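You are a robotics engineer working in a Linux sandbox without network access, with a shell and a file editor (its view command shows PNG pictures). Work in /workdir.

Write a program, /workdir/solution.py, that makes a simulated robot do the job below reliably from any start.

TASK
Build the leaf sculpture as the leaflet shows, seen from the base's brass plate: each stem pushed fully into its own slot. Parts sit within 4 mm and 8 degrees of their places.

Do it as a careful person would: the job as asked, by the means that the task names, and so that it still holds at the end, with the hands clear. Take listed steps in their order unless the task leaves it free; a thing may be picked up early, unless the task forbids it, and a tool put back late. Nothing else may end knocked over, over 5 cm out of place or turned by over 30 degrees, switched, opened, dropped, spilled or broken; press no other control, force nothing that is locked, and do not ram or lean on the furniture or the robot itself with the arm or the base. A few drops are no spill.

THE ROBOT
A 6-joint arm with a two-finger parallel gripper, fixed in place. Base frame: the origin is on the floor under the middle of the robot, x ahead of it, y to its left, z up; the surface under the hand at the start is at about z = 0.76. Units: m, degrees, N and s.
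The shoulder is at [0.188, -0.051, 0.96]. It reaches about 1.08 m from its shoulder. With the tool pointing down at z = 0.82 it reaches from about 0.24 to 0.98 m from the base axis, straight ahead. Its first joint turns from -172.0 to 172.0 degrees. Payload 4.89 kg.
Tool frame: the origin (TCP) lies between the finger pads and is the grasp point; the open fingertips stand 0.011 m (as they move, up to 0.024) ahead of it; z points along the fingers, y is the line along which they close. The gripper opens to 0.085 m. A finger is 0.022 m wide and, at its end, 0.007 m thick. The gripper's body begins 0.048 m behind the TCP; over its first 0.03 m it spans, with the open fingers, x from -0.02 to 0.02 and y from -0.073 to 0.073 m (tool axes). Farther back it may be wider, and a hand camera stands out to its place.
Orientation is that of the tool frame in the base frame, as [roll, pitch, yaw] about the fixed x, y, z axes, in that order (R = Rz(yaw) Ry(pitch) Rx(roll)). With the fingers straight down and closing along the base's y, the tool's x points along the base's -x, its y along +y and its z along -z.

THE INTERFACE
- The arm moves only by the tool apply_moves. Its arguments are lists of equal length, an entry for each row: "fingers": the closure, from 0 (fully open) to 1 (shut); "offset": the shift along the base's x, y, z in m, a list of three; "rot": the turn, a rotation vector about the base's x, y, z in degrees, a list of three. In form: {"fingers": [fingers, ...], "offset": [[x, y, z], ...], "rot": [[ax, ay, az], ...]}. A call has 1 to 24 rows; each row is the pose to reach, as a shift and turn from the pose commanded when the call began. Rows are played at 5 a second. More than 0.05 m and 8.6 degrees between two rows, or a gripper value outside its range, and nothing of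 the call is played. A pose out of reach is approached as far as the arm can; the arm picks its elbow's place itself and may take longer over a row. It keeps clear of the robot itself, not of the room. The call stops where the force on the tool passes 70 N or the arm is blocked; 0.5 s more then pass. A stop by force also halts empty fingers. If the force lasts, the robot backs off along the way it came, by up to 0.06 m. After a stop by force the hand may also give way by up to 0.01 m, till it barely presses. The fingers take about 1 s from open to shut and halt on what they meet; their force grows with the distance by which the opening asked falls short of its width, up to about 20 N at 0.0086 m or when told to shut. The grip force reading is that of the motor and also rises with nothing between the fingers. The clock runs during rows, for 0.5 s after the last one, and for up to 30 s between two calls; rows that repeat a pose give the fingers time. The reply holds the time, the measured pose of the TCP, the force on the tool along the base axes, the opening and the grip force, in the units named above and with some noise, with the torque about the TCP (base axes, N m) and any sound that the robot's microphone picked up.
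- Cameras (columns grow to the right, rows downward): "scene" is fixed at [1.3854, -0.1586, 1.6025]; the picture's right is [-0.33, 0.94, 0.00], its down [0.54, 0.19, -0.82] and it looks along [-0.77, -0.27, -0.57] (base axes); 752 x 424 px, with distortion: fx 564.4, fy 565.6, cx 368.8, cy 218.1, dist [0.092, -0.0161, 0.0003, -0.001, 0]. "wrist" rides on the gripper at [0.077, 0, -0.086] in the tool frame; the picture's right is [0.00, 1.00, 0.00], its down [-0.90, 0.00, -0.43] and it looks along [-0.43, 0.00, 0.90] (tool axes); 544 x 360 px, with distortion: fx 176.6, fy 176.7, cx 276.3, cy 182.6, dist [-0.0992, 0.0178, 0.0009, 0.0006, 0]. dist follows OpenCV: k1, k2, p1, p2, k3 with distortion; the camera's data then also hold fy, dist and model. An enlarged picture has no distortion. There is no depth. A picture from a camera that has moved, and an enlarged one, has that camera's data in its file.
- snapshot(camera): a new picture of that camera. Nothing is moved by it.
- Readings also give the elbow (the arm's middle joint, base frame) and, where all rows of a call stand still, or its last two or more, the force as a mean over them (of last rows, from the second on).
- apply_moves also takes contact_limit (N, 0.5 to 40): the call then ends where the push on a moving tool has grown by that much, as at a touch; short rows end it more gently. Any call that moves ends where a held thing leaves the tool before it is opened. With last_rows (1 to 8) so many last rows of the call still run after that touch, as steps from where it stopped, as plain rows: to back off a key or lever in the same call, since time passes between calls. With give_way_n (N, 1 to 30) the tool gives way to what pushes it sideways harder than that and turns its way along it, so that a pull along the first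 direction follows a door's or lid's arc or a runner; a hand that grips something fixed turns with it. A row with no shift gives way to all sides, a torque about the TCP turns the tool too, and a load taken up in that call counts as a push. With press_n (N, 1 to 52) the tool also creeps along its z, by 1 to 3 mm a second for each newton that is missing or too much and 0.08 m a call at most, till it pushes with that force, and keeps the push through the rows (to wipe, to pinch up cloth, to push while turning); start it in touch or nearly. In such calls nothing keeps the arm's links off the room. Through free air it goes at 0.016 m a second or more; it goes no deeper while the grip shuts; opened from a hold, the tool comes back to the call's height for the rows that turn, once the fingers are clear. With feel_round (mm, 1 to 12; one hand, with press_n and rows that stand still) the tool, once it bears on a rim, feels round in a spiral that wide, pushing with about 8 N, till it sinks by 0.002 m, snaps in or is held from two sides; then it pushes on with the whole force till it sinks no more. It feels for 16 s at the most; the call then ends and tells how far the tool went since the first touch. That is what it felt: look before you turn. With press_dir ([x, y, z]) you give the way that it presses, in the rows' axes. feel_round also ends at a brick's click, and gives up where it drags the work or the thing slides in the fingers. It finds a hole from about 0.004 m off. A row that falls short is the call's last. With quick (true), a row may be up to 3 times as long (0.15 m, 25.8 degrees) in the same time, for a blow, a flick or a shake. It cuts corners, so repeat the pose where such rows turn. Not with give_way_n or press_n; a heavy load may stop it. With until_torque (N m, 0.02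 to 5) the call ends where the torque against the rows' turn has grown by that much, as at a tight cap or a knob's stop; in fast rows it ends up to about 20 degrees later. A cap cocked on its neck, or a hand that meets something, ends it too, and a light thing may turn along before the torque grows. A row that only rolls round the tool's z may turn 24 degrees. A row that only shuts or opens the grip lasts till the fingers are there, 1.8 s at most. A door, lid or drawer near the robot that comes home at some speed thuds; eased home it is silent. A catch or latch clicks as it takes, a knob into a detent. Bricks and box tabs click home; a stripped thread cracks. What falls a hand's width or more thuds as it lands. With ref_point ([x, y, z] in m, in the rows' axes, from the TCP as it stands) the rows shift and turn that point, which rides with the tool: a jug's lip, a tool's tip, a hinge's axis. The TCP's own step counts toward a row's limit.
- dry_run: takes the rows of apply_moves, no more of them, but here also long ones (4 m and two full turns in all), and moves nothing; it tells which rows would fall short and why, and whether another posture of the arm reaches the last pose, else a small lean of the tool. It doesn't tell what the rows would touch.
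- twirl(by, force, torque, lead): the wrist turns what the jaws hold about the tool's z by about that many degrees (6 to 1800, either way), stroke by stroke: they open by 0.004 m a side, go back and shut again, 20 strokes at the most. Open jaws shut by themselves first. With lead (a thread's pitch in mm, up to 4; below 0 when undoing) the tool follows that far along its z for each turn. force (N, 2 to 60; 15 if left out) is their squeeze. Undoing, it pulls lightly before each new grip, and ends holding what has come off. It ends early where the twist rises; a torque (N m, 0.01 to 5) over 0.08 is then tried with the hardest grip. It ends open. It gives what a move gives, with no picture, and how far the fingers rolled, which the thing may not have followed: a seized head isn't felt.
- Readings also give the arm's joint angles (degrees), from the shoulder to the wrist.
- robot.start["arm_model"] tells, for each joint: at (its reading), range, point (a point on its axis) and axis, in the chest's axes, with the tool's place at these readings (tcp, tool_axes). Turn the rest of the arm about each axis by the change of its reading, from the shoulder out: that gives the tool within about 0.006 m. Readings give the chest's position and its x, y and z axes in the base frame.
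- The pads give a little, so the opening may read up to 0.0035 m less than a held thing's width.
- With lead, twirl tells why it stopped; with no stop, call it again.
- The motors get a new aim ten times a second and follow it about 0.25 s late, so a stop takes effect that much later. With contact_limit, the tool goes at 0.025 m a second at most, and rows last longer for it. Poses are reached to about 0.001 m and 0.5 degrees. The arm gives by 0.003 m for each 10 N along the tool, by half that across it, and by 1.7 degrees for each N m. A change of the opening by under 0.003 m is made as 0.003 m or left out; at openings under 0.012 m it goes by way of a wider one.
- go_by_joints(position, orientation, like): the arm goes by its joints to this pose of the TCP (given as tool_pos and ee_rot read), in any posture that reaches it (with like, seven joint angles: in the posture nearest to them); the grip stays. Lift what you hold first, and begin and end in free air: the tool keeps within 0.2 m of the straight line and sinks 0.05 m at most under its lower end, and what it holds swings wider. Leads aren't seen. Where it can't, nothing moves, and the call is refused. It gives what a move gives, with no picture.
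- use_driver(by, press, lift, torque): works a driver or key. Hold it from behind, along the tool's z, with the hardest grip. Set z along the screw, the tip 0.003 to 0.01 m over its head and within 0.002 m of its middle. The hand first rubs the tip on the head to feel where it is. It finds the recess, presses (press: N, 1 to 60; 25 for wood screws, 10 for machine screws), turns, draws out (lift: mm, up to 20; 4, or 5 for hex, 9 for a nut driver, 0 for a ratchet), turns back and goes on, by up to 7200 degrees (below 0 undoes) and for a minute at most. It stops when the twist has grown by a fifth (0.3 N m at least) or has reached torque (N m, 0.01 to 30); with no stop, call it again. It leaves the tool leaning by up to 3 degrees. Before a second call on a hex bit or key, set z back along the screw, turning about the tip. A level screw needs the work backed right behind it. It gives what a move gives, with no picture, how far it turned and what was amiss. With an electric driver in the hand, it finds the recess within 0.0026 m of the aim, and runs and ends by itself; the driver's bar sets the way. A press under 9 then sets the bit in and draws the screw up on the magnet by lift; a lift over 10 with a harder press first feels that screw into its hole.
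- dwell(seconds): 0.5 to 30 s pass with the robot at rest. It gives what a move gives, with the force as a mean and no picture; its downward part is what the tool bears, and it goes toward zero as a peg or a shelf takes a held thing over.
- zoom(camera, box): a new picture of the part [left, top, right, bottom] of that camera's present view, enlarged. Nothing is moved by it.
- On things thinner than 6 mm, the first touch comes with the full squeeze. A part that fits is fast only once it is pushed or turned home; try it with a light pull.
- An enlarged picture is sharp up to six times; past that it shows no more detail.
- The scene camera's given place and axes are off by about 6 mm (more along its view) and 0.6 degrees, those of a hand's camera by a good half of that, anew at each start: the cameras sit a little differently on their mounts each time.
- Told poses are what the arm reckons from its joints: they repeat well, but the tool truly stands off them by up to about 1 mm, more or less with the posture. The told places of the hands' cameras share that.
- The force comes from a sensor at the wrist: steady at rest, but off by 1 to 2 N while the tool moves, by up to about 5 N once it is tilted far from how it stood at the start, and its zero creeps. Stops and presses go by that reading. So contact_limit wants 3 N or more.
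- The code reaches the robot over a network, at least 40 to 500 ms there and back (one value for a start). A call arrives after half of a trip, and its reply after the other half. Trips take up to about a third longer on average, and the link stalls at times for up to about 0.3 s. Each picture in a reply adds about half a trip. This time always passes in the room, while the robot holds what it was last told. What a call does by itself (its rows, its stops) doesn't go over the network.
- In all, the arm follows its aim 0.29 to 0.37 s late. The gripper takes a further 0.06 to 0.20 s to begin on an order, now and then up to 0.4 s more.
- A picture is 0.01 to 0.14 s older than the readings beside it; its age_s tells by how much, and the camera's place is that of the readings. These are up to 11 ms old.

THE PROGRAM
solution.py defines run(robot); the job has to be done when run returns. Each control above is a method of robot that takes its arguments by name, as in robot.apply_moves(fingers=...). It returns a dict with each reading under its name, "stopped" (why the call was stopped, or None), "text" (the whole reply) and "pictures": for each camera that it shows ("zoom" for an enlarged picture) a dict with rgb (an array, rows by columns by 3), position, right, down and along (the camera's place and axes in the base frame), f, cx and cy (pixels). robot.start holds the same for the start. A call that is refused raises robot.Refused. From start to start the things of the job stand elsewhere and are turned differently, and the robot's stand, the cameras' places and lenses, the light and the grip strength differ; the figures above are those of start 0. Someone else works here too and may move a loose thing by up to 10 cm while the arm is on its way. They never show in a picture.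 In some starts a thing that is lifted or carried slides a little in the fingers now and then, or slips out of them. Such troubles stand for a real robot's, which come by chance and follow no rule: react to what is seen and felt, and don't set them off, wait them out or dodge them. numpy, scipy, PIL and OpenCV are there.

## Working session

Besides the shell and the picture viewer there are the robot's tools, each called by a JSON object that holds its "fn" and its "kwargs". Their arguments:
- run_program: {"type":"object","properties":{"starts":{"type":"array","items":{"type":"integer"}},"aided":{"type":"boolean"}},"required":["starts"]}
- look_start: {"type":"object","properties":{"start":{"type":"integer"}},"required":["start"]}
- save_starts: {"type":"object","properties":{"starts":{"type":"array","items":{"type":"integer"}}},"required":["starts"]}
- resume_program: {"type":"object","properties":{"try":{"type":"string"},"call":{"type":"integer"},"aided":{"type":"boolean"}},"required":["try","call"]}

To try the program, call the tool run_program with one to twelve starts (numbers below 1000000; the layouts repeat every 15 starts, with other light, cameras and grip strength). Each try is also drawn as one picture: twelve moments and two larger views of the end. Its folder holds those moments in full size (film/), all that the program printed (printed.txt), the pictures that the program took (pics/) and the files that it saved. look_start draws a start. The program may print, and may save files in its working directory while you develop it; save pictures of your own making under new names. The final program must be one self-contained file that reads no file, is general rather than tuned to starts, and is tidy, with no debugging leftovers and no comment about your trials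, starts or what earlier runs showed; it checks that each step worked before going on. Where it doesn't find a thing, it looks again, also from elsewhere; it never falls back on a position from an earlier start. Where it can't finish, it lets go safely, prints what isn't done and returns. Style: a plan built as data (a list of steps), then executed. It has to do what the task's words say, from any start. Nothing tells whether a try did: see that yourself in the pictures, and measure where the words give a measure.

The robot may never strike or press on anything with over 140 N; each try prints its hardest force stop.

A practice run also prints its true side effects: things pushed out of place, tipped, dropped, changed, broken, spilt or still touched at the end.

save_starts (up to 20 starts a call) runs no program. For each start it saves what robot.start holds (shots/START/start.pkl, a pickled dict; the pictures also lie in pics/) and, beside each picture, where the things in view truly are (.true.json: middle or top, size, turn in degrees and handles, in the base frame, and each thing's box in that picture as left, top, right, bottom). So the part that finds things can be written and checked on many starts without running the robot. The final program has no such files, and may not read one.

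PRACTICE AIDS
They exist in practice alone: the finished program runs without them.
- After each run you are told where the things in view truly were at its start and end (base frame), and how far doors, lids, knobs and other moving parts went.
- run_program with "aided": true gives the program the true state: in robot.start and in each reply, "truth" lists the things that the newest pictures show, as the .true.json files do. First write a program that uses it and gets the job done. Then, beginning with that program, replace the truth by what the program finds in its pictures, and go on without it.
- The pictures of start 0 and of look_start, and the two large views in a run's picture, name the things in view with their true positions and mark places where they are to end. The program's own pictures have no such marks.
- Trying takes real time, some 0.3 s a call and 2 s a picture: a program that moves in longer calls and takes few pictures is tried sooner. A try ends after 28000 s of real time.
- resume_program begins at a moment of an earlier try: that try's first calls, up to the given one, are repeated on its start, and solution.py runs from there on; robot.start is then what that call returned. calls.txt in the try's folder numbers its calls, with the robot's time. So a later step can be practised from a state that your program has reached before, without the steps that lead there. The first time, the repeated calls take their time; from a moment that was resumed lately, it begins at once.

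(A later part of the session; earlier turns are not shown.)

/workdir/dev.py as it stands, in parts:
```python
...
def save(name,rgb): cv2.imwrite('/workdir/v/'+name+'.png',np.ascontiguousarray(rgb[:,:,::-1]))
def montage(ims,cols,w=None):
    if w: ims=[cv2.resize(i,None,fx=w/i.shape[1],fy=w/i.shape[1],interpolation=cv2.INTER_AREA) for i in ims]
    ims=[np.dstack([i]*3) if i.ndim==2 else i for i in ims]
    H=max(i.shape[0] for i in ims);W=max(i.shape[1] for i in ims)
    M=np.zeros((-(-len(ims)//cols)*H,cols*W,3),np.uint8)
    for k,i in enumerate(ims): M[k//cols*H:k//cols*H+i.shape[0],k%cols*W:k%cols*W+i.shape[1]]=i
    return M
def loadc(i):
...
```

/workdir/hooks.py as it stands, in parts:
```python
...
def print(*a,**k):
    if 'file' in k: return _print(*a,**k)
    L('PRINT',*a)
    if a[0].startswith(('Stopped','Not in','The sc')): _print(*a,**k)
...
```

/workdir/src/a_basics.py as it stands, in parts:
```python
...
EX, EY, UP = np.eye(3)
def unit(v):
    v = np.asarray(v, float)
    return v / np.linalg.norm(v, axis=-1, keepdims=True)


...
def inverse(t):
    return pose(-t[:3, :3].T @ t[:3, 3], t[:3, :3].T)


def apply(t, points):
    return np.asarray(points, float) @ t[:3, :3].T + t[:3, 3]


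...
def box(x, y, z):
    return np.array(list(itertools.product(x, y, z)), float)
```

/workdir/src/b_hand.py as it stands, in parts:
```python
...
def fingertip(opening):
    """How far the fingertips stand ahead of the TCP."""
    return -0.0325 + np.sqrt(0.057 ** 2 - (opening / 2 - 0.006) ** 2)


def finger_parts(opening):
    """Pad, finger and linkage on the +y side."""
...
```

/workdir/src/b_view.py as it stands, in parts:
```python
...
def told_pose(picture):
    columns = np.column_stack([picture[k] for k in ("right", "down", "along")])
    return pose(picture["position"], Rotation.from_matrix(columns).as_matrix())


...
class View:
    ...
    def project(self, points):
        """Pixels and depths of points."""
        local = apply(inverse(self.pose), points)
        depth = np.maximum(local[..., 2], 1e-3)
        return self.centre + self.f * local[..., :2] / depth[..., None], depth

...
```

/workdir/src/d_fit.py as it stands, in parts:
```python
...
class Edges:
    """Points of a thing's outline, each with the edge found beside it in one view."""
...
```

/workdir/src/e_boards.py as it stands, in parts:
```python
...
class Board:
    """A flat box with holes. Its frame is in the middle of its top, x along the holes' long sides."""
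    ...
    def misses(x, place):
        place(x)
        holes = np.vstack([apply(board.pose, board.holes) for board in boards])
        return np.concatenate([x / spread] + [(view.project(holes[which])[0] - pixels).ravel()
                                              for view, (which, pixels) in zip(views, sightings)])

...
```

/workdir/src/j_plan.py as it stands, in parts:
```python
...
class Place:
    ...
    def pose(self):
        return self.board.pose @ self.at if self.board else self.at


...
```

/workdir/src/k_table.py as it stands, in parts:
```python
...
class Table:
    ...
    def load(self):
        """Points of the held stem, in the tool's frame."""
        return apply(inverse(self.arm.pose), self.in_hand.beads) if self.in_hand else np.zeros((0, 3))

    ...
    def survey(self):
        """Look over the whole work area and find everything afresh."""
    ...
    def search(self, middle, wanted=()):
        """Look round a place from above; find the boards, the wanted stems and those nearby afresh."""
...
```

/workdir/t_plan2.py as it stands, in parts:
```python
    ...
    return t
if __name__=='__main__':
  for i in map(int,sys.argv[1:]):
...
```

```bash
cd /workdir; cat src/b_view.py src/d_fit.py src/h_eyes.py; sed -n '/^def register/,$p' src/e_boards.py
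```

```text
# ---------------------------------------------------------------------------
# Pictures
# ---------------------------------------------------------------------------

def told_pose(picture):
    columns = np.column_stack([picture[k] for k in ("right", "down", "along")])
    return pose(picture["position"], Rotation.from_matrix(columns).as_matrix())


class Camera:
    """One of the robot's cameras, with the error of its told pose."""

    OVERLAP = 0.93

    def __init__(self, name, picture):
        self.name, self.first = name, picture
        self.size = np.array(picture["rgb"].shape[1::-1], float)
        self.error = np.eye(4)
        self.table_colour = None

    def windows(self, told, points, zoom):
        """The boxes that cover these points when enlarged, for zoom calls."""
        local = apply(inverse(told @ self.error), points).reshape(-1, 3)
        flat = np.clip(local[:, :2] / np.maximum(local[:, 2:], 1e-3), -1.6, 1.6)
        r2 = (flat ** 2).sum(1, keepdims=True)
        k1, k2 = self.first["dist"][:2]
        pixels = [self.first["cx"], self.first["cy"]] + self.first["f"] * flat * (1 + k1 * r2 + k2 * r2 * r2)
        pixels = np.clip(pixels, 0, self.size)
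        low, high, tile = pixels.min(0), pixels.max(0), self.size / zoom
        counts = np.ceil((high - low) / (tile * self.OVERLAP) - 0.15).clip(1)
        boxes = []
        for index in itertools.product(*map(np.arange, counts)):
            middle = (low + high) / 2 + (index - (counts - 1) / 2) * tile * self.OVERLAP
            if len(pixels) < 20 or np.all(abs(pixels - middle) < tile / 2, axis=1).mean() > 0.03:
                boxes.append(self.window(middle, zoom))
        return boxes

    def window(self, middle, zoom):
        half = self.size / zoom / 2
        middle = np.clip(middle, half, self.size - half)
        return [round(float(k), 2) for k in (*(middle - half), *(middle + half))]


class View:
    """Enlarged pictures from one place, joined into one that is free of distortion."""

    def __init__(self, camera, pictures):
        self.camera, self.told, self.shades = camera, told_pose(pictures[-1]), None
        self.f = float(np.median([p["f"] for p in pictures]))
        ends = np.array([(np.array([(0, 0), p["rgb"].shape[1::-1]]) - [p["cx"], p["cy"]]) * self.f / p["f"]
                         for p in pictures])
        self.centre = -ends[:, 0].min(0)
        self.size = tuple(int(round(k)) for k in ends[:, 1].max(0) + self.centre)
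        self.rgb = np.zeros((*self.size[::-1], 3), np.uint8)
        self.clear = np.zeros(self.size[::-1], np.uint8)
        for p, (corner, _) in zip(pictures, ends):
            warp = np.column_stack([np.eye(2) * self.f / p["f"], corner + self.centre])
            tile = cv2.warpAffine(p["rgb"], warp, self.size, flags=cv2.INTER_CUBIC, borderMode=cv2.BORDER_REPLICATE)
            filled = cv2.warpAffine(np.ones(p["rgb"].shape[:2], np.uint8), warp, self.size, flags=cv2.INTER_NEAREST)
            shared = (filled & self.clear) > 0
            if shared.sum() > 500:
                gain = np.median((self.rgb[shared] + 1.0) / (tile[shared] + 1.0))
                tile = cv2.convertScaleAbs(tile, alpha=gain)
            np.copyto(self.rgb, tile, where=(self.clear == 0)[..., None])
            self.clear |= filled
        self.framed, self.hand, self.screens = self.clear, None, None

    def cover(self, parts, margin=0.0):
        """1 where these convex parts, grown by the margin, stand in the picture."""
        mask = np.zeros_like(self.clear)
        for part in parts:
            pixels, depth = self.project(part)
            if depth.min() > 0.005:
                outline = cv2.convexHull(np.clip(pixels, -2e4, 2e4).round().astype(np.int32))
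                cv2.fillConvexPoly(mask, outline, 1)
                cv2.polylines(mask, [outline], True, 1, int(min(2 * margin * self.f / depth.mean(), 200)) + 1)
        return mask

    def leave_out(self, arm, links):
        """Mark where the hand, and with links the rest of the arm, stands in the picture."""
        parts = arm.parts()
        self.hand = arm.pose, round(max(arm.opening, 0), 3)
        self.framed = self.framed & 1 - self.cover(parts[1] if links else [])
        self.clear = self.framed & 1 - self.cover(parts[0] if links else parts[0][:9], 0.001)

    def screen(self, unlike, alike):
        """Mark convex parts: those unlike the thing sought hide what is behind them, those like it all they overlap."""
        self.screens = np.float32(9) * (1 - self.cover(alike))
        for part in unlike:
            np.minimum(self.screens, self.project(part)[1].min(), out=self.screens, where=self.cover([part]) > 0)

    def before_hand(self, points):
        """Which of these points the hand does not hide."""
        rays = self.pose[:3, 3] - points
        steps = np.minimum(np.geomspace(0.003, 0.3, 36), np.linalg.norm(rays, axis=1)[:, None] - 0.04)
        along = (points[:, None] + steps[..., None] * unit(rays)[:, None]).reshape(-1, 3)
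        return np.min(hand_gaps(*self.hand, along, 0.001), axis=0).reshape(steps.shape).min(1) > 0

    @property
    def pose(self):
        return self.told @ self.camera.error

    @property
    def lens(self):
        return np.array([[self.f, 0, self.centre[0]], [0, self.f, self.centre[1]], [0, 0, 1]])

    def project(self, points):
        """Pixels and depths of points."""
        local = apply(inverse(self.pose), points)
        depth = np.maximum(local[..., 2], 1e-3)
        return self.centre + self.f * local[..., :2] / depth[..., None], depth

    def shows(self, pixels, with_hand=False):
        u, v = np.round(np.moveaxis(pixels, -1, 0)).astype(int)
        inside = (u >= 0) & (v >= 0) & (u < self.size[0]) & (v < self.size[1])
        return inside & ((self.framed if with_hand else self.clear)[v * inside, u * inside] > 0)

    def on_plane(self, image, chart, z):
        """An image of this view as it falls on the level plane at z."""
        world = inverse(self.pose)
        corner = apply(world, [*chart.corner, z])
        warp = self.lens @ np.column_stack([world[:3, :2] * chart.step, corner])
        return cv2.warpPerspective(image, warp, chart.size,
                                   flags=cv2.INTER_LINEAR | cv2.WARP_INVERSE_MAP)


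class Chart:
    """A grid of square cells over the base frame's x and y that takes in some points."""

    def __init__(self, points, margin, step):
        points = np.atleast_2d(points)[:, :2]
        self.corner, self.step = points.min(0) - margin, step
        self.size = tuple(int(k / step) + 1 for k in np.ptp(points, axis=0) + 2 * margin)

    def cells(self, points):
        return (np.asarray(points)[..., :2] - self.corner) / self.step

    def places(self, cells):
        return self.corner + np.asarray(cells) * self.step


def sample(image, pixels):
    """The image's values between its pixels."""
    flat = np.asarray(pixels, np.float32).reshape(-1, 2)
    padded = np.resize(flat, (-(-len(flat) // 1024), 1024, 2))
    values = cv2.remap(image, padded, None, cv2.INTER_LINEAR, borderMode=cv2.BORDER_REPLICATE)
    return values.reshape(-1, *image.shape[2:])[:len(flat)].reshape(*pixels.shape[:-1], *image.shape[2:])


# ---------------------------------------------------------------------------
# Fitting the outlines of known things to the edges in pictures
# ---------------------------------------------------------------------------

class Edges:
    """Points of a thing's outline, each with the edge found beside it in one view."""

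    STEPS = np.linspace(-1.25, 1.25, 31)

    def __init__(self, thing, view, reach):
        self.thing, self.view = thing, view
        points, normals, marks = thing.outline(view)
        pixels, depth = view.project(apply(thing.pose, points))
        span = np.maximum(reach * view.f / depth, 2.5)
        lines = pixels[:, None] + (span[:, None] * self.STEPS)[..., None] * normals[:, None]
        seen = view.shows(lines[:, ::5]).all(1)
        doubtful = ~seen & view.shows(lines[:, ::5], with_hand=True).all(1)
        if thing.shows_against_hand and doubtful.any():
            seen[doubtful] = view.before_hand(apply(thing.pose, points[doubtful]))
        if view.screens is not None and seen.any():
            seen &= (sample(view.screens, lines[:, 9:22:6]) > depth[:, None]).all(1)
        self.points, self.normals, self.scale = points[seen], normals[seen], depth[seen] / view.f
        self.marks, self.found, self.weight = marks[seen], pixels[seen], np.zeros(seen.sum())
        if seen.any():
            strength, trust = thing.contrast(view, lines[seen], marks[seen])
            strength = ndimage.gaussian_filter1d(strength, 1.0, axis=1)
            between = (self.STEPS[1:] + self.STEPS[:-1]) / 2
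            rows, peak = np.arange(len(strength)), (strength * trust * np.exp(-0.4 * between ** 2)).argmax(1)
            near = np.clip(peak[:, None] + np.arange(-3, 4), 0, len(between) - 1)
            mass = np.maximum(strength[rows[:, None], near] - 0.4 * strength[rows, peak, None], 0) + 1e-9
            offset = (mass * between[near]).sum(1) / mass.sum(1)
            self.found = self.found + (offset * span[seen])[:, None] * self.normals
            self.weight = trust[rows, peak] * (abs(offset) < 1.05)

    def misses(self):
        """How far each point lies from its edge, in m."""
        pixels = self.view.project(apply(self.thing.pose, self.points))[0]
        return ((pixels - self.found) * self.normals).sum(1) * self.scale

    def hits(self, within):
        return self.weight * (abs(self.misses()) < within + 0.5 * self.scale)


def settle(pairs, place, spread, reaches):
    """Find the x for place(x) that lays the things' outlines on their edges.

    pairs are (thing, view); x is held near zero to about spread; the edges are sought within each
    of the reaches in turn.
    """
    spread = np.asarray(spread, float)
    x = np.zeros(len(spread))
    for reach in reaches:
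        place(x)
        edges = [Edges(thing, view, reach) for thing, view in pairs]

        def misses(y):
            place(y)
            return np.concatenate([e.misses() for e in edges])

        miss = misses(x)
        slope = np.column_stack([(misses(x + 1e-5 * e) - miss) / 1e-5 for e in np.eye(len(x))])
        pixel = np.concatenate([e.scale for e in edges])
        weight = np.concatenate([e.weight for e in edges]) / (0.0004 ** 2 + pixel ** 2 + (reach / 4) ** 2)
        step = np.zeros(len(x))
        for share in (1.0, 0.5, 0.33, 0.25, 0.25):
            w = weight / (1 + ((miss + slope @ step) / (share * reach + pixel / 2)) ** 2) ** 2
            step = -np.linalg.solve(slope.T @ (w[:, None] * slope) + np.diag(spread ** -2.0),
                                    slope.T @ (w * miss) + x / spread ** 2)
        x = x + step
    place(x)
    return x


def ramp(value, low, high):
    return np.clip((value - low) / (high - low), 0, 1)


class Eyes:
    """Takes views, leaving out what the robot itself hides."""

    def __init__(self, robot, arm):
        self.robot, self.arm = robot, arm
        self.scene, self.wrist = (Camera(name, robot.start["pictures"][name]) for name in ("scene", "wrist"))
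        self.mount = inverse(arm.pose) @ told_pose(self.wrist.first)

    def take(self, camera, boxes):
        view = View(camera, [self.robot.zoom(camera=camera.name, box=box_)["pictures"]["zoom"] for box_ in boxes])
        view.leave_out(self.arm, links=camera is self.scene)
        return view

    def wide(self, camera):
        if camera is self.scene:
            return self.take(camera, [camera.window(camera.size * (u, v), 1.9)
                                      for u in (0.25, 0.75) for v in (0.25, 0.75)])
        return self.take(camera, [camera.window(camera.size * (u, v), 2.7)
                                  for u in (0.335, 0.68) for v in (0.2, 0.54)])

    def close(self, camera, points, detail, most=4):
        """A view of these points, with pixels as small as detail if so many pictures allow it."""
        told = told_pose(camera.first) if camera is self.scene else self.arm.pose @ self.mount
        distance = np.linalg.norm(np.mean(points, axis=0) - told[:3, 3])
        for zoom in np.clip(distance / detail / camera.first["f"], 1.5, 6) * 0.9 ** np.arange(14):
            boxes = camera.windows(told, points, max(zoom, 1.2))
            if len(boxes) <= most:
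                break
        return self.take(camera, boxes[:most])


def register(board, views, reaches, play):
    """Bring a board and these views into line; play is about how far the board may have shifted."""
    first, told = board.pose, [view.told for view in views]

    def place(x):
        board.pose = slid(first, x)
        for k, view in enumerate(views, 1):
            view.told = shifted(told[k - 1], x[3 * k:3 * k + 3])

    settle([(board, view) for view in views], place, [play, play, 4 * play] + [0.0005] * 3 * len(views), reaches)
    hits, seen = agreement(board, views, 0.0008)
    return hits / (seen + 5)


def sighted_holes(boards, view, within):
    """The numbers of the boards' holes that the view shows, and their pixels; it may be off by within."""
    holes = np.vstack([apply(board.pose, board.holes) for board in boards])
    z = holes[:, 2].mean()
    spots = dark_spots([view], Chart(holes, within + 0.02, 0.0012), z)
    eye = view.pose[:3, 3]
    expected = (eye + (holes - eye) * (eye[2] - z) / (eye[2] - holes[:, 2:]))[:, :2]
    shifts = (spots[:, None] - expected).reshape(-1, 2)
    shifts = shifts[np.linalg.norm(shifts, axis=1) < within]
    if not len(shifts):
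        return np.zeros(0, int), np.zeros((0, 2))
    misses, nearest = cKDTree(spots).query(expected + shifts[:, None])
    k = np.exp(-(misses / 0.008) ** 2).sum(1).argmax()
    paired = np.flatnonzero(misses[k] < 0.012)
    return paired, view.project(np.insert(spots[nearest[k, paired]], 2, z, axis=1))[0]


def calibrate(camera, boards, views, within, free):
    """Correct a camera's told pose from its views of the boards; with free, their poses too."""
    spread = np.array([0.01] * 3 + [0.02] * 3 + [0.01, 0.01, 0.05] * len(boards) * free)
    sightings = [sighted_holes(boards, view, within) for view in views]

    def placer():
        error, poses = camera.error, [board.pose for board in boards]

        def place(x):
            camera.error = error @ nudge(x[:6])
            for k, board in enumerate(boards if free else ()):
                board.pose = slid(poses[k], x[6 + 3 * k:])
        return place

    def misses(x, place):
        place(x)
        holes = np.vstack([apply(board.pose, board.holes) for board in boards])
        return np.concatenate([x / spread] + [(view.project(holes[which])[0] - pixels).ravel()
                                              for view, (which, pixels) in zip(views, sightings)])

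    place = placer()
    place(least_squares(misses, 0 * spread, x_scale=spread, loss="soft_l1", args=(place,)).x)
    for block in boards[1:] if free else ():
        square_up(block, views)
    settle(list(itertools.product(boards, views)), placer(), spread, (0.003, 0.002, 0.0015, 0.001, 0.001))


def square_up(block, views):
    """The block's pattern repeats each quarter turn, but its holes are oblong."""
    trials = []
    for block.pose in (block.pose, slid(block.pose, (0, 0, np.pi / 2))):
        trials.append((agreement(block, views, 0.0008)[0], block.pose))
    block.pose = max(trials, key=lambda trial: trial[0])[1]
```

View /workdir/v/a.png

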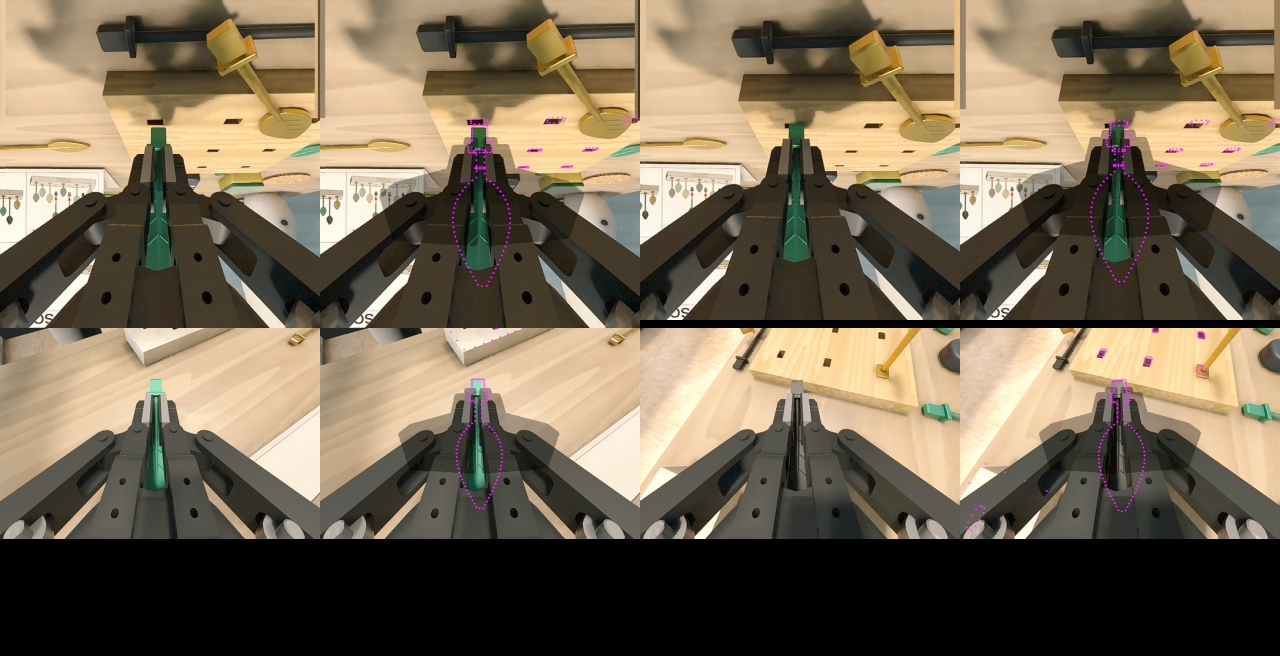

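```bash
cd /workdir; export OMP_NUM_THREADS=1 OPENBLAS_NUM_THREADS=1; python - <<'EOF'
exec(open('dev2.py').read())
import re
for f in sorted(glob.glob('runs/02[3-7]_start*')):
    s=sorted(glob.glob(f+'/s*survey.pkl'))
    if not s: continue
    d=pickle.load(open(s[0],'rb')); 
    e=lambda E:(np.round(E[:3,3]*1e3,1).tolist(),np.round(Rotation.from_matrix(E[:3,:3]).as_rotvec(degrees=True),2).tolist())
    log=open(f+'/log.txt').read()
    b=re.search(r'base err(\[.*?\]).*block err(\[.*?\])',log)
    v=np.array([eval(x) for x in re.findall(r'held .*?views (\[.*?\])',log)])
    print(f[5:],e(d['cams'][0][0]),b.group(1),b.group(2),'wrist sup %.2f'%np.median(v[:,0]))
EOF
```

```text
023_start60 ([1.1, 3.2, -8.0], [-0.2, 0.22, 0.03]) [-0.0, 0.6] [-0.8, 0.7] wrist sup 0.65
023_start61 ([1.5, 0.3, -2.3], [-0.15, 0.04, 0.0]) [-0.5, 0.7] [-0.6, 0.5] wrist sup 0.69
023_start69 ([3.6, -1.7, 5.4], [-0.26, 0.44, 0.14]) [-0.4, 0.8] [-0.3, 0.5] wrist sup 0.57
023_start73 ([5.0, 1.6, -1.6], [0.05, 0.41, 0.03]) [0.9, -0.5] [0.9, 0.3] wrist sup 0.68
024_start45 ([3.7, 2.3, -2.5], [0.13, 0.23, -0.1]) [-1.2, -0.2] [-1.3, -0.8] wrist sup 0.58
024_start49 ([1.3, 0.9, 3.4], [-0.05, 0.23, -0.26]) [0.3, -0.3] [-0.2, 0.1] wrist sup 0.64
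025_start62 ([1.7, 0.7, -0.2], [0.14, 0.08, -0.33]) [0.2, -0.3] [0.2, -0.2] wrist sup 0.67
025_start65 ([1.3, 2.3, 2.0], [-0.09, -0.33, 0.4]) [-1.9, -0.4] [-1.5, -0.7] wrist sup 0.68
025_start67 ([-1.8, -0.6, -1.2], [-0.34, -0.24, 0.24]) [-0.4, -0.1] [-1.0, -0.5] wrist sup 0.54
025_start70 ([0.4, -3.6, 5.4], [-0.22, -0.02, 0.15]) [-1.6, 0.6] [-1.7, -0.8] wrist sup 0.67
026_start78 ([-0.1, -0.1, 7.0], [0.08, 0.03, 0.13]) [0.7, -0.5] [0.4, 0.1] wrist sup 0.69
026_start80 ([5.6, 1.3, -0.6], [0.24, -0.18, 0.14]) [0.3, -0.9] [0.2, -0.3] wrist sup 0.69
026_start82 ([0.0, 1.3, -6.9], [-0.35, 0.05, 0.08]) [1.0, -0.1] [0.5, -0.1] wrist sup 0.51
026_start85 ([4.7, 2.4, -5.0], [-0.01, 0.07, -0.01]) [-0.4, -0.5] [-0.6, -1.0] wrist sup 0.66
027_start79 ([1.9, 3.2, -2.3], [-0.16, 0.35, 0.26]) [0.6, -0.9] [0.4, -0.2] wrist sup 0.74
027_start81 ([2.5, 0.7, 0.4], [0.33, -0.45, 0.26]) [0.4, 0.1] [-0.1, -0.0] wrist sup 0.70
027_start83 ([-1.8, 4.5, 8.6], [0.35, 0.56, 0.05]) [1.8, -0.6] [2.0, -1.0] wrist sup 0.02
027_start93 ([0.8, 1.2, -6.7], [-0.16, 0.12, 0.02]) [0.8, -0.6] [0.2, -0.4] wrist sup 0.72
```

```bash
cd /workdir; export OMP_NUM_THREADS=1 OPENBLAS_NUM_THREADS=1; cat t_cal2.py | head -40; sed -n '1,/^def register/p' src/e_boards.py | sed -n '1,95p'; cat > t_x.py <<'EOF'
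exec(open('dev2.py').read())
ims=[]
for i in (0,3,8):
    d=loadc(i); v=[v for v in d['S'] if v.camera.name=='wrist'][2]
    for side in (1,-1):
        P=finger_parts(v.opening)[0]*[1,side,1]
        px=v.project(apply(v.tool,P))[0]; c=px[[1,3,5,7]].mean(0).astype(int)
        sc=3; im=cv2.resize(v.rgb[c[1]-50:c[1]+70,c[0]-60:c[0]+60],None,fx=sc,fy=sc,interpolation=cv2.INTER_CUBIC); im=(255*(im/255.)**.6).astype(np.uint8)
        for p in px: cv2.circle(im,tuple(((p-c+[60,50]+.5)*sc-.5).round().astype(int).tolist()),2,(255,0,255),-1)
        ims.append(im)
    print(v.opening,v.f,v.size)
save('a',montage([ims[k] for k in (1,0,3,2,5,4)],4))
EOF
python t_x.py
```

```text
exec(open('dev.py').read())
def chk(n,d,W,S,rough):
    B=base,block=sculpture_base(),packing_block(); C=d['cams']
    for c in C.values(): c.error=np.eye(4)
    o=''
    for b,r in zip(B,rough): m,b.pose=b.match(dark_spots(W,Chart(r[:3,3],0.3,0.001),b.top)); o+=' %.1f '%m+str(b.pose[:2,3].round(3))
    calibrate(C['wrist'],B,W,.025,True); calibrate(C['scene'],B,S,.06,False)
    T=d['T']['sculpture base']; print(n,o,np.round((base.pose[:2,3]-T['centre'][:2])*1e3,1),['%.2f'%np.divide(*agreement(b,V,.0003)) for V in(W,S) for b in B],(C['wrist'].error[:3,3]*1e3).round(1),np.round(turn_between(np.eye(4),C['wrist'].error),2))
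for n in (30,33,34,35,38,41):
    d=load2(n); chk(n,d,[v for v in d['views'] if v.camera.name=='wrist'],[v for v in d['views'] if v.camera.name=='scene'],d['rough'])
for n in range(15):
    d=loadc(n); chk(n,d,[v for v in d['views'] if v.camera.name=='wrist'],[v for v in d['views'] if v.camera.name=='scene'],(d['base'].pose,d['block'].pose))
# ---------------------------------------------------------------------------
# The sculpture's base and the packing block
# ---------------------------------------------------------------------------

TABLE = 0.76


def rectangle(half, spacing):
    """Points along a level rectangle, clear of its corners, and the way round at each."""
    corners = np.array([(1, -1, 0), (1, 1, 0), (-1, 1, 0), (-1, -1, 0), (1, -1, 0)]) * [*half, 0]
    points, ways = [], []
    for a, b in zip(corners, corners[1:]):
        shares = np.linspace(0.2, 0.8, 3) if spacing is None else \
            np.linspace(0.04, 0.96, int(np.linalg.norm(b - a) / spacing))
        points += [a + (b - a) * t for t in shares]
        ways += [unit(b - a)] * len(shares)
    return np.array(points), np.array(ways)


class Board:
    """A flat box with holes. Its frame is in the middle of its top, x along the holes' long sides."""

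    shows_against_hand = False

    def __init__(self, size, holes, hole_size, pale):
        self.size, self.pose = np.array(size), None
        self.holes = np.array([(x, y, 0) for x, y in holes])
        self.top = TABLE + size[2]
        rim, ways = rectangle(np.array(hole_size) / 2, None)
        self.points = (self.holes[:, None] + rim).reshape(-1, 3)
        self.ways = np.tile(ways, (len(self.holes), 1))
        self.which = np.repeat(np.arange(len(self.holes)), len(rim))
        if pale:
            rim, ways = rectangle(self.size[:2] / 2, 0.015)
            self.points, self.ways = np.vstack([self.points, rim]), np.vstack([self.ways, -ways])
            self.which = np.append(self.which, [-1] * len(rim))
        self.filled = set()

    def corners(self, margin=0.0):
        x, y, z = self.size
        return apply(self.pose, box((-x / 2 - margin, x / 2 + margin), (-y / 2 - margin, y / 2 + margin), (-z, 0)))

    def holds(self, points, depth):
        """Which of these points lie deeper than this within it."""
        local = apply(inverse(self.pose), points)
        return np.all(abs(local[:, :2]) < self.size[:2] / 2 - depth, axis=1) & (local[:, 2] < -depth)

    def hides(self, eye, points):
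        """Which of these points lie behind it, seen from the eye."""
        eye, points = apply(inverse(self.pose), eye), apply(inverse(self.pose), points)
        low, high = self.size * [-0.5, -0.5, -1], self.size * [0.5, 0.5, 0]
        ends = (np.array([low, high])[:, None] - eye) / (points - eye + 1e-12)
        return ends.min(0).max(1) < np.minimum(ends.max(0).min(1), 1)

    def outline(self, view):
        """Points of the rims, the pictured way from dark to light at each, and their holes' numbers."""
        open_ = ~np.isin(self.which, list(self.filled))
        points = self.points[open_]
        a, b = (view.project(apply(self.pose, p))[0] for p in (points, points + 0.001 * self.ways[open_]))
        return points, unit((b - a)[:, ::-1] * [-1, 1] + 1e-9), self.which[open_]

    @staticmethod
    def contrast(view, lines, which):
        light = sample(view.rgb, lines).astype(np.float32) @ np.float32([0.2, 0.4, 0.4]) + 15
        rise = ndimage.uniform_filter1d(np.diff(np.log(light), axis=1), 9, axis=1, mode="constant") * 9
        return np.diff(light, axis=1), ramp(rise, 0.05, np.where(which < 0, 0.2, 0.4)[:, None])

    def match(self, spots, tolerance=0.004):
        """The pose that lays most holes on these spots, and about how many."""
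        best = (0, None)
        if len(spots) < 2:
            return best
        tree, seen, holes = cKDTree(spots), spots @ [1, 1j], self.holes[:, :2] @ [1, 1j]
        gaps = seen[None] - seen[:, None]
        for one, other in itertools.combinations(holes, 2):
            a, b = np.nonzero(abs(abs(gaps) - abs(other - one)) < tolerance)
            if len(a) and 0.06 < abs(other - one) < 0.135:
                spin = np.exp(1j * np.angle(gaps[a, b] / (other - one)))
                middle = (seen[a] + seen[b]) / 2 - spin * (one + other) / 2
                laid = middle[:, None] + spin[:, None] * holes
                misses = tree.query(np.stack([laid.real, laid.imag], -1))[0]
                scores = np.exp(-(misses / (1.5 * tolerance)) ** 2).sum(1)
                k = scores.argmax()
                if scores[k] > best[0]:
                    best = scores[k], pose([middle[k].real, middle[k].imag, self.top],
                                           turn(UP, np.degrees(np.angle(spin[k]))))
        return best

    def trace(self, views):
        """The pose near its last one at which these views show a pale rectangle of its size."""
        chart = Chart(self.pose[:3, 3], 0.36, 0.003)
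        pale = np.zeros(chart.size[::-1], np.float32)
        for view in views:
            r, _, b = np.moveaxis(np.log((view.rgb + np.float32(8)) / (view.camera.table_colour + 8)), -1, 0)
            pale += view.on_plane((ramp(b - r, 0.1, 0.3) * ramp(b, -0.3, 0) - 0.5) * view.clear, chart, self.top)
0.0851 482.15 (1080, 679)
0.0852 482.15 (1080, 679)
0.0852 482.15 (1080, 679)
```

View /workdir/v/a.png

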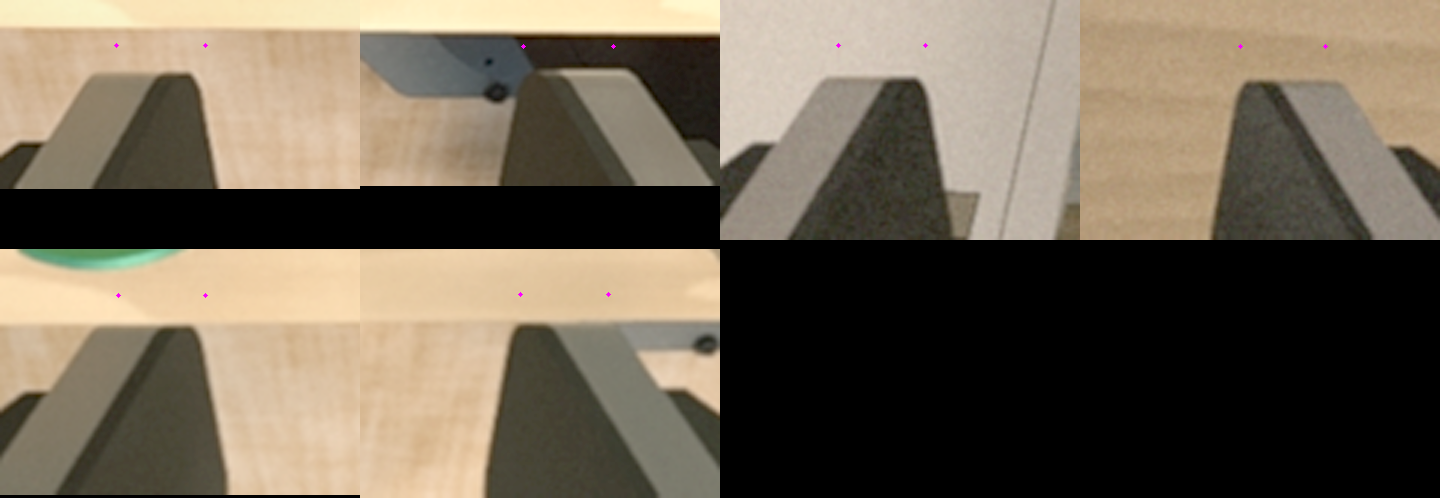

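```bash
cd /workdir; export OMP_NUM_THREADS=1 OPENBLAS_NUM_THREADS=1; grep -n "def load2" -A14 dev.py; cat > t_pad.py <<'EOF'
exec(open('dev2.py').read())
class Pads:
    shows_against_hand=False
    def __init__(s,view): s.pose=view.tool; s.opening=view.opening
    def outline(s,view):
        h,t=s.opening/2,fingertip(s.opening)
        inner=box((-0.011,),(-h,h),t-np.linspace(0.006,0.026,6)); tips=box((0.0085,),(-h-0.004,-h-0.002,h+0.002,h+0.004),(t-0.0012,))
        points=np.vstack([inner,tips]); ways=np.vstack([np.sign(inner[:,1:2])*-UP,np.tile(-EY,(4,1))])
        a,b=(view.project(apply(s.pose,p))[0] for p in (points,points+0.001*ways))
        return points,unit((b-a)[:,::-1]*[-1,1]),np.array([0]*6+[1]*6+[2]*4)
    contrast=staticmethod(Board.contrast)
if __name__=='__main__':
  for i in range(15):
    d=loadc(i); R=[[],[],[]]
    for v in [v for v in d['S'] if v.camera.name=='wrist']:
        v.clear=v.framed=np.ones_like(v.clear)
        e=Edges(Pads(v),v,0.002); m=e.misses()
        for k in range(3): R[k]+=list(m[(e.marks==k)&(e.weight>.5)])
    E=d['cams']['wrist'].error
    print(i,[len(r) for r in R],'L %.2f R %.2f tip %.2f'%tuple(1e3*np.median(r) for r in R),'iqr',[round(1e3*np.subtract(*np.percentile(r,[75,25])),2) for r in R],(E[:3,3]*1e3).round(1),e.normals[[0,6,12]].round(1).tolist() if i==0 else '')
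EOF
python t_pad.py
```

```text
42:def load2(n,find=True):
43-    f=glob.glob(f'/workdir/runs/*_start{n}/data.pkl')[0]; cache=f'/workdir/v/w{n}.pkl'
44-    d=pickle.load(open(f,'rb')); st=d['start']; d['T']={t['name']:t for t in st['truth']}
45-    C=d['cams']={k:Camera(k,st['pictures'][k]) for k in('scene','wrist')}
46-    def mk(x):
47-        v=View.__new__(View); v.__dict__.update(x); v.camera=C[x['camera']]; v.framed=v.clear; return v
48-    V=d['views']=[mk(x) for x in d['views']]; d['pairs']=[(V[k],mk(x)) for k,x in d['pairs']]
49-    W=[v for v in V if v.camera.name=='wrist']; S=[v for v in V if v.camera.name=='scene']; d['S']=W+S[1:]
50-    for c in C.values(): c.table_colour=np.median(np.vstack([v.rgb[v.clear>0][::11] for v in d['S'] if v.camera is c]),0).astype(np.float32)
51-    B=d['B']=base,block=sculpture_base(),packing_block(); d['base'],d['block']=B
52-    d['stems']=[Stem(a,c,B) for a in LENGTHS for c in COLOURS]
53-    if os.path.exists(cache):
54-        base.pose,block.pose,C['wrist'].error,C['scene'].error,P=pickle.load(open(cache,'rb'))
55-        for s,p in zip(d['stems'],P): s.pose=p
56-        return d
numpy/_core/fromnumeric.py:3860: RuntimeWarning: Mean of empty slice.
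  return _methods._mean(a, axis=axis, dtype=dtype,
numpy/_core/_methods.py:144: RuntimeWarning: invalid value encountered in scalar divide
  ret = ret.dtype.type(ret / rcount)
Traceback (most recent call last):
  File "/workdir/t_pad.py", line 20, in <module>
    print(i,[len(r) for r in R],'L %.2f R %.2f tip %.2f'%tuple(1e3*np.median(r) for r in R),'iqr',[round(1e3*np.subtract(*np.percentile(r,[75,25])),2) for r in R],(E[:3,3]*1e3).round(1),e.normals[[0,6,12]].round(1).tolist() if i==0 else '')
                                                                                                                          ~~~~~~~~~~~~~^^^^^^^^^^^
IndexError: index -1 is out of bounds for axis 0 with size 0
```

```bash
cd /workdir; export OMP_NUM_THREADS=1 OPENBLAS_NUM_THREADS=1; sed -i 's/np.sign(inner\[:,1:2\])\*-UP,np.tile(-EY,(4,1))/np.sign(inner[:,1:2])*UP,np.tile(-EY,(4,1))/' t_pad.py; python - <<'EOF'
exec(open('t_pad.py').read().split("if __name__")[0])
d=loadc(0); v=[v for v in d['S'] if v.camera.name=='wrist'][2]; print(Pads(v).outline(v)[1][[0,6,12]])
EOF
python t_pad.py 2>&1 | tail -16
```

```text
[[-0.92517583 -0.37953878]
 [ 0.90877914 -0.41727746]
 [ 0.00363334 -0.9999934 ]]
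                    func=_quantile_ureduce_func,
    ...<5 lines>...
                    overwrite_input=overwrite_input,
                    method=method)
    r = func(a, **kwargs)
    result = _quantile(arr,
                       quantiles=q,
    ...<2 lines>...
                       out=out,
                       weights=wgt)
    slices_having_nans = np.isnan(arr[-1, ...])
                                  ~~~^^^^^^^^^
IndexError: index -1 is out of bounds for axis 0 with size 0
```

```bash
cd /workdir; export OMP_NUM_THREADS=1 OPENBLAS_NUM_THREADS=1; sed -i 's/np.sign(inner\[:,1:2\])\*UP/np.sign(inner[:,1:2])*-UP/; s/np.percentile(r,\[75,25\])/np.percentile(r or [0],[75,25])/; s/(e.weight>.5)/(e.weight>.3)/' t_pad.py; python t_pad.py 2>&1 | tail -16
```

```text
numpy/_core/fromnumeric.py:3860: RuntimeWarning: Mean of empty slice.
  return _methods._mean(a, axis=axis, dtype=dtype,
numpy/_core/_methods.py:144: RuntimeWarning: invalid value encountered in scalar divide
  ret = ret.dtype.type(ret / rcount)
Traceback (most recent call last):
  File "/workdir/t_pad.py", line 20, in <module>
    print(i,[len(r) for r in R],'L %.2f R %.2f tip %.2f'%tuple(1e3*np.median(r) for r in R),'iqr',[round(1e3*np.subtract(*np.percentile(r or [0],[75,25])),2) for r in R],(E[:3,3]*1e3).round(1),e.normals[[0,6,12]].round(1).tolist() if i==0 else '')
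                                                                                                                                                                                                 ~~~~~~~~~^^^^^^^^^^
IndexError: index 6 is out of bounds for axis 0 with size 4
```

```bash
cd /workdir; export OMP_NUM_THREADS=1 OPENBLAS_NUM_THREADS=1; python - <<'EOF'
s=open('t_pad.py').read()
s=s.replace("inner=box((-0.011,),(-h,h),t-np.linspace(0.006,0.026,6))","inner=np.vstack([box(np.linspace(-0.001,0.005,6),(y,),(t,)) for y in (-h,h)])").replace("np.sign(inner[:,1:2])*-UP","np.sign(inner[:,1:2])*-EX").replace(",e.normals[[0,6,12]].round(1).tolist() if i==0 else ''",",Pads(v).outline(v)[1][[0,6,12]].round(1).tolist() if i==0 else ''")
open('t_pad.py','w').write(s)
EOF
python t_pad.py 2>&1 | tail -16
```

```text
0 [36, 34, 24] L 1.17 R 0.25 tip -0.14 iqr [np.float64(0.23), np.float64(0.42), np.float64(0.75)] [-3.1 -1.4  3.5] [[1.0, -0.2], [-1.0, -0.2], [0.0, -1.0]]
1 [36, 36, 23] L 0.28 R 0.28 tip -0.23 iqr [np.float64(0.58), np.float64(0.69), np.float64(0.17)] [-0.6 -2.  -3.6] 
2 [36, 28, 24] L -0.07 R 0.67 tip 0.10 iqr [np.float64(0.5), np.float64(0.61), np.float64(0.34)] [-2.3 -1.1  2.3] 
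3 [36, 36, 24] L 0.18 R 0.47 tip -0.07 iqr [np.float64(0.55), np.float64(0.24), np.float64(0.81)] [ 0.1  2.2 -0.9] 
4 [36, 36, 22] L 0.91 R -0.58 tip -0.76 iqr [np.float64(1.08), np.float64(1.09), np.float64(0.17)] [ 0.6 -3.4 -3.8] 
5 [36, 34, 24] L 0.66 R 0.81 tip 0.20 iqr [np.float64(0.21), np.float64(0.13), np.float64(0.27)] [0.  3.9 3.4] 
6 [36, 35, 23] L 0.48 R 0.17 tip -0.58 iqr [np.float64(0.21), np.float64(0.51), np.float64(0.71)] [-2.5 -0.6 -5.4] 
7 [36, 36, 23] L -0.71 R 0.69 tip -0.89 iqr [np.float64(0.71), np.float64(0.56), np.float64(0.42)] [0.1 1.3 3. ] 
8 [36, 36, 23] L 1.00 R 0.05 tip -0.42 iqr [np.float64(0.68), np.float64(0.71), np.float64(0.16)] [-0.2  2.1  0.4] 
9 [35, 36, 22] L -0.22 R 1.18 tip -0.68 iqr [np.float64(0.15), np.float64(0.19), np.float64(0.35)] [ 0.2  0.6 -2.4] 
10 [36, 36, 24] L 0.57 R 0.48 tip 0.21 iqr [np.float64(0.38), np.float64(0.31), np.float64(0.65)] [1.6 2.1 6.3] 
11 [36, 31, 24] L 0.18 R 0.55 tip 0.14 iqr [np.float64(0.62), np.float64(0.48), np.float64(0.92)] [-2.7  3.1  3. ] 
12 [36, 34, 24] L 0.96 R -0.02 tip -0.88 iqr [np.float64(0.44), np.float64(0.42), np.float64(0.36)] [ 0.3  2.3 -4.9] 
13 [36, 35, 23] L -0.69 R 0.33 tip -0.88 iqr [np.float64(0.39), np.float64(0.56), np.float64(0.45)] [-0.3  0.4 -4.2] 
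14 [36, 30, 23] L 0.32 R 0.18 tip -0.06 iqr [np.float64(0.32), np.float64(0.93), np.float64(0.75)] [ 2.6 -0.  -2.6] 
```

```bash
cd /workdir; export OMP_NUM_THREADS=1 OPENBLAS_NUM_THREADS=1; python - <<'EOF'
exec(open('t_pad.py').read().split("if __name__")[0])
np.set_printoptions(linewidth=200,suppress=True)
for i in (4,7,8):
    d=loadc(i)
    for v in [v for v in d['S'] if v.camera.name=='wrist']:
        v.clear=v.framed=np.ones_like(v.clear)
        e=Edges(Pads(v),v,0.002); print(i,(e.misses()*1e3).round(1)[[0,2,5,6,8,11,12,13,14,15]],e.weight.min().round(1),(inverse(v.tool)@v.told)[:3,3].round(5),v.opening)
EOF
```

```text
4 [ 0.1  0.1  0.1  0.4  0.4  0.4 -0.7 -0.8 -0.7 -0.6] 1.0 [ 0.07706  0.00013 -0.08656] 0.0853
4 [-0.2 -0.1 -0.1  0.2  0.2  0.2  1.6 -0.8 -0.8 -0.8] 1.0 [ 0.07696  0.00018 -0.08591] 0.0853
4 [ 0.8  0.8  0.8 -0.7 -0.6 -0.6 -0.7 -0.8 -0.8 -0.9] 1.0 [ 0.07692 -0.00002 -0.08618] 0.0853
4 [ 1.   1.   1.  -0.4 -0.4 -0.5 -0.5 -0.7 -0.8 -0.8] 1.0 [ 0.07697  0.00016 -0.08674] 0.0853
4 [ 1.3  1.2  1.2 -0.9 -0.9 -0.9 -0.7 -0.9 -0.4  2.4] 0.0 [ 0.07712 -0.00043 -0.08643] 0.0853
4 [ 1.4  1.4  1.4 -1.1 -1.1 -1.  -0.8 -1.  -0.1 -2. ] 0.2 [ 0.07705 -0.00078 -0.08656] 0.0853
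7 [-0.2 -0.2 -0.2  0.3  0.3  0.3 -1.  -1.  -1.  -1. ] 1.0 [ 0.07655  0.00003 -0.08668] 0.085
7 [-0.3 -0.3 -0.4  0.6  0.5  0.6  1.2 -1.2 -1.3 -1.3] 1.0 [ 0.07701  0.00009 -0.08678] 0.085
7 [-1.  -1.  -1.   1.2  1.2  1.2 -1.  -0.8 -0.9 -0.6] 1.0 [ 0.07696  0.0007  -0.08657] 0.085
7 [-0.9 -0.9 -0.9  1.1  1.1  1.1 -0.7 -0.5 -0.6 -0.5] 1.0 [ 0.07657  0.00066 -0.08651] 0.085
7 [-0.5 -0.5 -0.5  0.9  0.9 -0.4  1.6 -1.1 -1.  -0.6] 1.0 [ 0.0772   0.00015 -0.0868 ] 0.085
7 [-1.  -1.  -1.   0.5  0.7  0.7  2.3 -0.9 -1.1 -0.4] 0.0 [ 0.07678 -0.00003 -0.086  ] 0.085
8 [ 0.4 -0.6  0.4  0.5  0.5  0.5 -0.5 -0.5 -0.4 -0.4] 1.0 [ 0.0768   0.00004 -0.08666] 0.0852
8 [-0.6 -0.6 -0.6  1.4  1.4  1.4  2.4 -0.2 -0.4 -0.3] 0.0 [ 0.07684  0.00086 -0.08648] 0.0852
8 [ 1.   1.   1.  -0.3 -0.3 -0.3 -0.3 -0.4 -0.4 -0.4] 1.0 [ 0.07682 -0.00006 -0.0863 ] 0.0852
8 [ 1.1  1.   1.   0.2  0.2  0.2 -0.1 -0.3 -0.4 -0.4] 1.0 [ 0.07696  0.00017 -0.08702] 0.0852
8 [ 1.   1.   1.  -0.2 -0.2 -0.2 -0.5 -0.9 -0.8  1.5] 1.0 [ 0.07746 -0.0002  -0.08651] 0.0852
8 [ 1.2  1.2  1.2 -0.  -0.1 -0.1 -0.1 -0.4 -0.3  1.9] 1.0 [ 0.07715 -0.00043 -0.08682] 0.0852
```

```bash
cd /workdir; export OMP_NUM_THREADS=1 OPENBLAS_NUM_THREADS=1; python - <<'EOF'
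exec(open('t_pad.py').read().split("if __name__")[0])
np.set_printoptions(linewidth=200,suppress=True)
for i in range(15):
    d=loadc(i); st=d['start']; tool=pose(st['tool_pos'],Rotation.from_euler('xyz',st['ee_rot'],degrees=True).as_matrix()); mount=inverse(tool)@told_pose(st['pictures']['wrist'])
    R=[]
    for v in [v for v in d['S'] if v.camera.name=='wrist']:
        v.clear=v.framed=np.ones_like(v.clear); v.tool=v.told@inverse(mount)
        e=Edges(Pads(v),v,0.002); m=e.misses()*1e3; R.append([np.median(m[e.marks==k]) for k in range(3)])
    R=np.array(R); M=np.median(R,0)
    print(i,'lat %.2f wide %.2f tip %.2f'%((M[0]-M[1])/2,(M[0]+M[1])/2,M[2]),'mad',np.median(abs(R-M),0).round(2),(mount[:3,3]*1e3).round(2),Rotation.from_matrix(mount[:3,:3]).as_euler('xyz',degrees=True).round(2),(d['cams']['wrist'].error[:3,3]*1e3).round(1))
EOF
```

```text
0 lat 0.74 wide 0.76 tip 0.30 mad [0.02 0.02 0.08] [ 76.8  -0.3 -86.3] [-25.65   0.05  90.03] [-3.1 -1.4  3.5]
1 lat -0.26 wide 0.28 tip -0.07 mad [0.02 0.01 0.02] [ 76.6   0.3 -86.7] [-25.46  -0.06  89.94] [-0.6 -2.  -3.6]
2 lat -0.79 wide 0.31 tip -0.24 mad [0.02 0.03 0.02] [ 77.1    0.35 -86.5 ] [-25.47   0.11  89.95] [-2.3 -1.1  2.3]
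3 lat -0.10 wide 0.45 tip 0.12 mad [0.03 0.02 0.05] [ 76.65  -0.27 -86.53] [-25.41   0.11  90.1 ] [ 0.1  2.2 -0.9]
4 lat 0.44 wide 0.24 tip -0.23 mad [0.01 0.01 0.01] [ 76.7   0.  -86.4] [-25.65  -0.06  89.96] [ 0.6 -3.4 -3.8]
5 lat -0.36 wide 0.89 tip 0.50 mad [0.03 0.01 0.02] [ 76.85   0.3  -86.67] [-25.61   0.06  90.13] [0.  3.9 3.4]
6 lat 0.68 wide 0.39 tip -0.53 mad [0.01 0.02 0.09] [ 76.65  -0.5  -86.53] [-25.49   0.02  90.02] [-2.5 -0.6 -5.4]
7 lat -0.81 wide -0.11 tip -1.38 mad [0.01 0.02 0.09] [ 77.05   0.33 -86.27] [-25.44   0.02  90.  ] [0.1 1.3 3. ]
8 lat -0.32 wide 0.36 tip 0.08 mad [0.01 0.01 0.01] [ 76.3   0.4 -86.3] [-25.56  -0.    89.93] [-0.2  2.1  0.4]
9 lat -0.82 wide 0.50 tip -0.57 mad [0.01 0.01 0.02] [ 77.     0.27 -86.6 ] [-25.55  -0.03  90.04] [ 0.2  0.6 -2.4]
10 lat 0.77 wide 0.59 tip 0.23 mad [0.02 0.02 0.02] [ 77.   -0.5 -86.6] [-25.56  -0.06  89.96] [1.6 2.1 6.3]
11 lat -0.69 wide 0.40 tip 0.23 mad [0.01 0.01 0.04] [ 76.75   0.4  -86.57] [-25.57   0.04  89.95] [-2.7  3.1  3. ]
12 lat 0.12 wide 0.52 tip -0.17 mad [0.   0.   0.05] [ 76.4   0.  -86.6] [-25.5    0.04  89.98] [ 0.3  2.3 -4.9]
13 lat -0.17 wide -0.08 tip -0.90 mad [0.02 0.01 0.21] [ 76.8  -0.2 -86.5] [-25.43  -0.02  89.98] [-0.3  0.4 -4.2]
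14 lat -0.19 wide 0.34 tip -0.48 mad [0.01 0.04 0.35] [ 77.1  -0.1 -86.4] [-25.52   0.14  89.94] [ 2.6 -0.  -2.6]
```

```bash
cd /workdir; export OMP_NUM_THREADS=1 OPENBLAS_NUM_THREADS=1; python - <<'EOF'
exec(open('dev2.py').read())
np.set_printoptions(linewidth=200,suppress=True)
for i in (4,7):
    d=load(i)
    for s in [s for s in d['shots'] if s['cam']=='wrist'][:6]:
        M=[inverse(s['tool'])@told_pose(p) for p in s['pics']]
        print(i,s['tag'],[(m[:3,3]*1e3).round(2).tolist() for m in M],[p.get('age_s') for p in s['pics']])
print(d['start'].keys(), s['pics'][0].keys())
import json; print(open('start0/pics/000_wrist.json').read()[:900])
EOF
```

```text
4 base [[76.69, 0.25, -86.44]] [0.03]
4 base [[76.95, 0.23, -86.64]] [0.033]
4 survey [[77.16, 0.22, -86.58], [77.15, 0.12, -86.59], [77.06, 0.13, -86.56], [77.06, 0.13, -86.56]] [0.03, 0.039, 0.039, 0.049]
4 survey [[77.31, 0.06, -86.3], [77.27, 0.0, -86.0], [76.84, 0.17, -85.83], [76.96, 0.18, -85.91]] [0.032, 0.041, 0.051, 0.051]
4 survey [[76.82, -0.12, -86.28], [76.92, -0.02, -86.28], [76.92, -0.02, -86.18], [76.92, -0.02, -86.18]] [0.023, 0.032, 0.042, 0.052]
4 survey [[76.83, -0.08, -86.75], [76.91, -0.06, -86.65], [76.99, 0.07, -86.64], [76.97, 0.16, -86.74]] [0.036, 0.036, 0.036, 0.055]
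7 base [[76.98, -0.08, -86.55]] [0.103]
7 base [[77.49, -0.26, -86.99]] [0.094]
7 survey [[76.55, 0.03, -86.68], [76.55, 0.03, -86.68], [76.55, 0.03, -86.68], [76.55, 0.03, -86.68]] [0.096, 0.098, 0.117, 0.106]
7 survey [[76.88, -0.04, -86.62], [76.98, 0.06, -86.59], [76.99, 0.08, -86.69], [77.01, 0.09, -86.78]] [0.112, 0.087, 0.106, 0.115]
7 survey [[76.96, 0.6, -86.57], [76.96, 0.7, -86.57], [76.96, 0.7, -86.57], [76.96, 0.7, -86.57]] [0.105, 0.114, 0.1, 0.118]
7 survey [[76.67, 0.49, -86.51], [76.62, 0.57, -86.51], [76.58, 0.66, -86.61], [76.57, 0.66, -86.51]] [0.115, 0.117, 0.099, 0.095]
dict_keys(['stopped', 'text', 'clock', 'tool_pos', 'ee_rot', 'ft_force', 'wrist_torque', 'grip_width', 'grip_force', 'joint angles', 'elbow', 'chest position', 'chest axes', 'truth', 'pictures', 'arm_model']) dict_keys(['position', 'right', 'down', 'along', 'f', 'cx', 'cy', 'age_s', 'rgb'])
{"position": [-0.094, -0.5597, 1.1129], "right": [-0.0024, 1.0, 0.0026], "down": [0.9025, 0.0011, 0.4306], "along": [0.4306, 0.0033, -0.9025], "f": 176.6, "cx": 276.3, "cy": 182.6, "fy": 176.7, "dist": [-0.0992, 0.0178, 0.0009, 0.0006, 0], "model": "radial", "age_s": 0.035}
```

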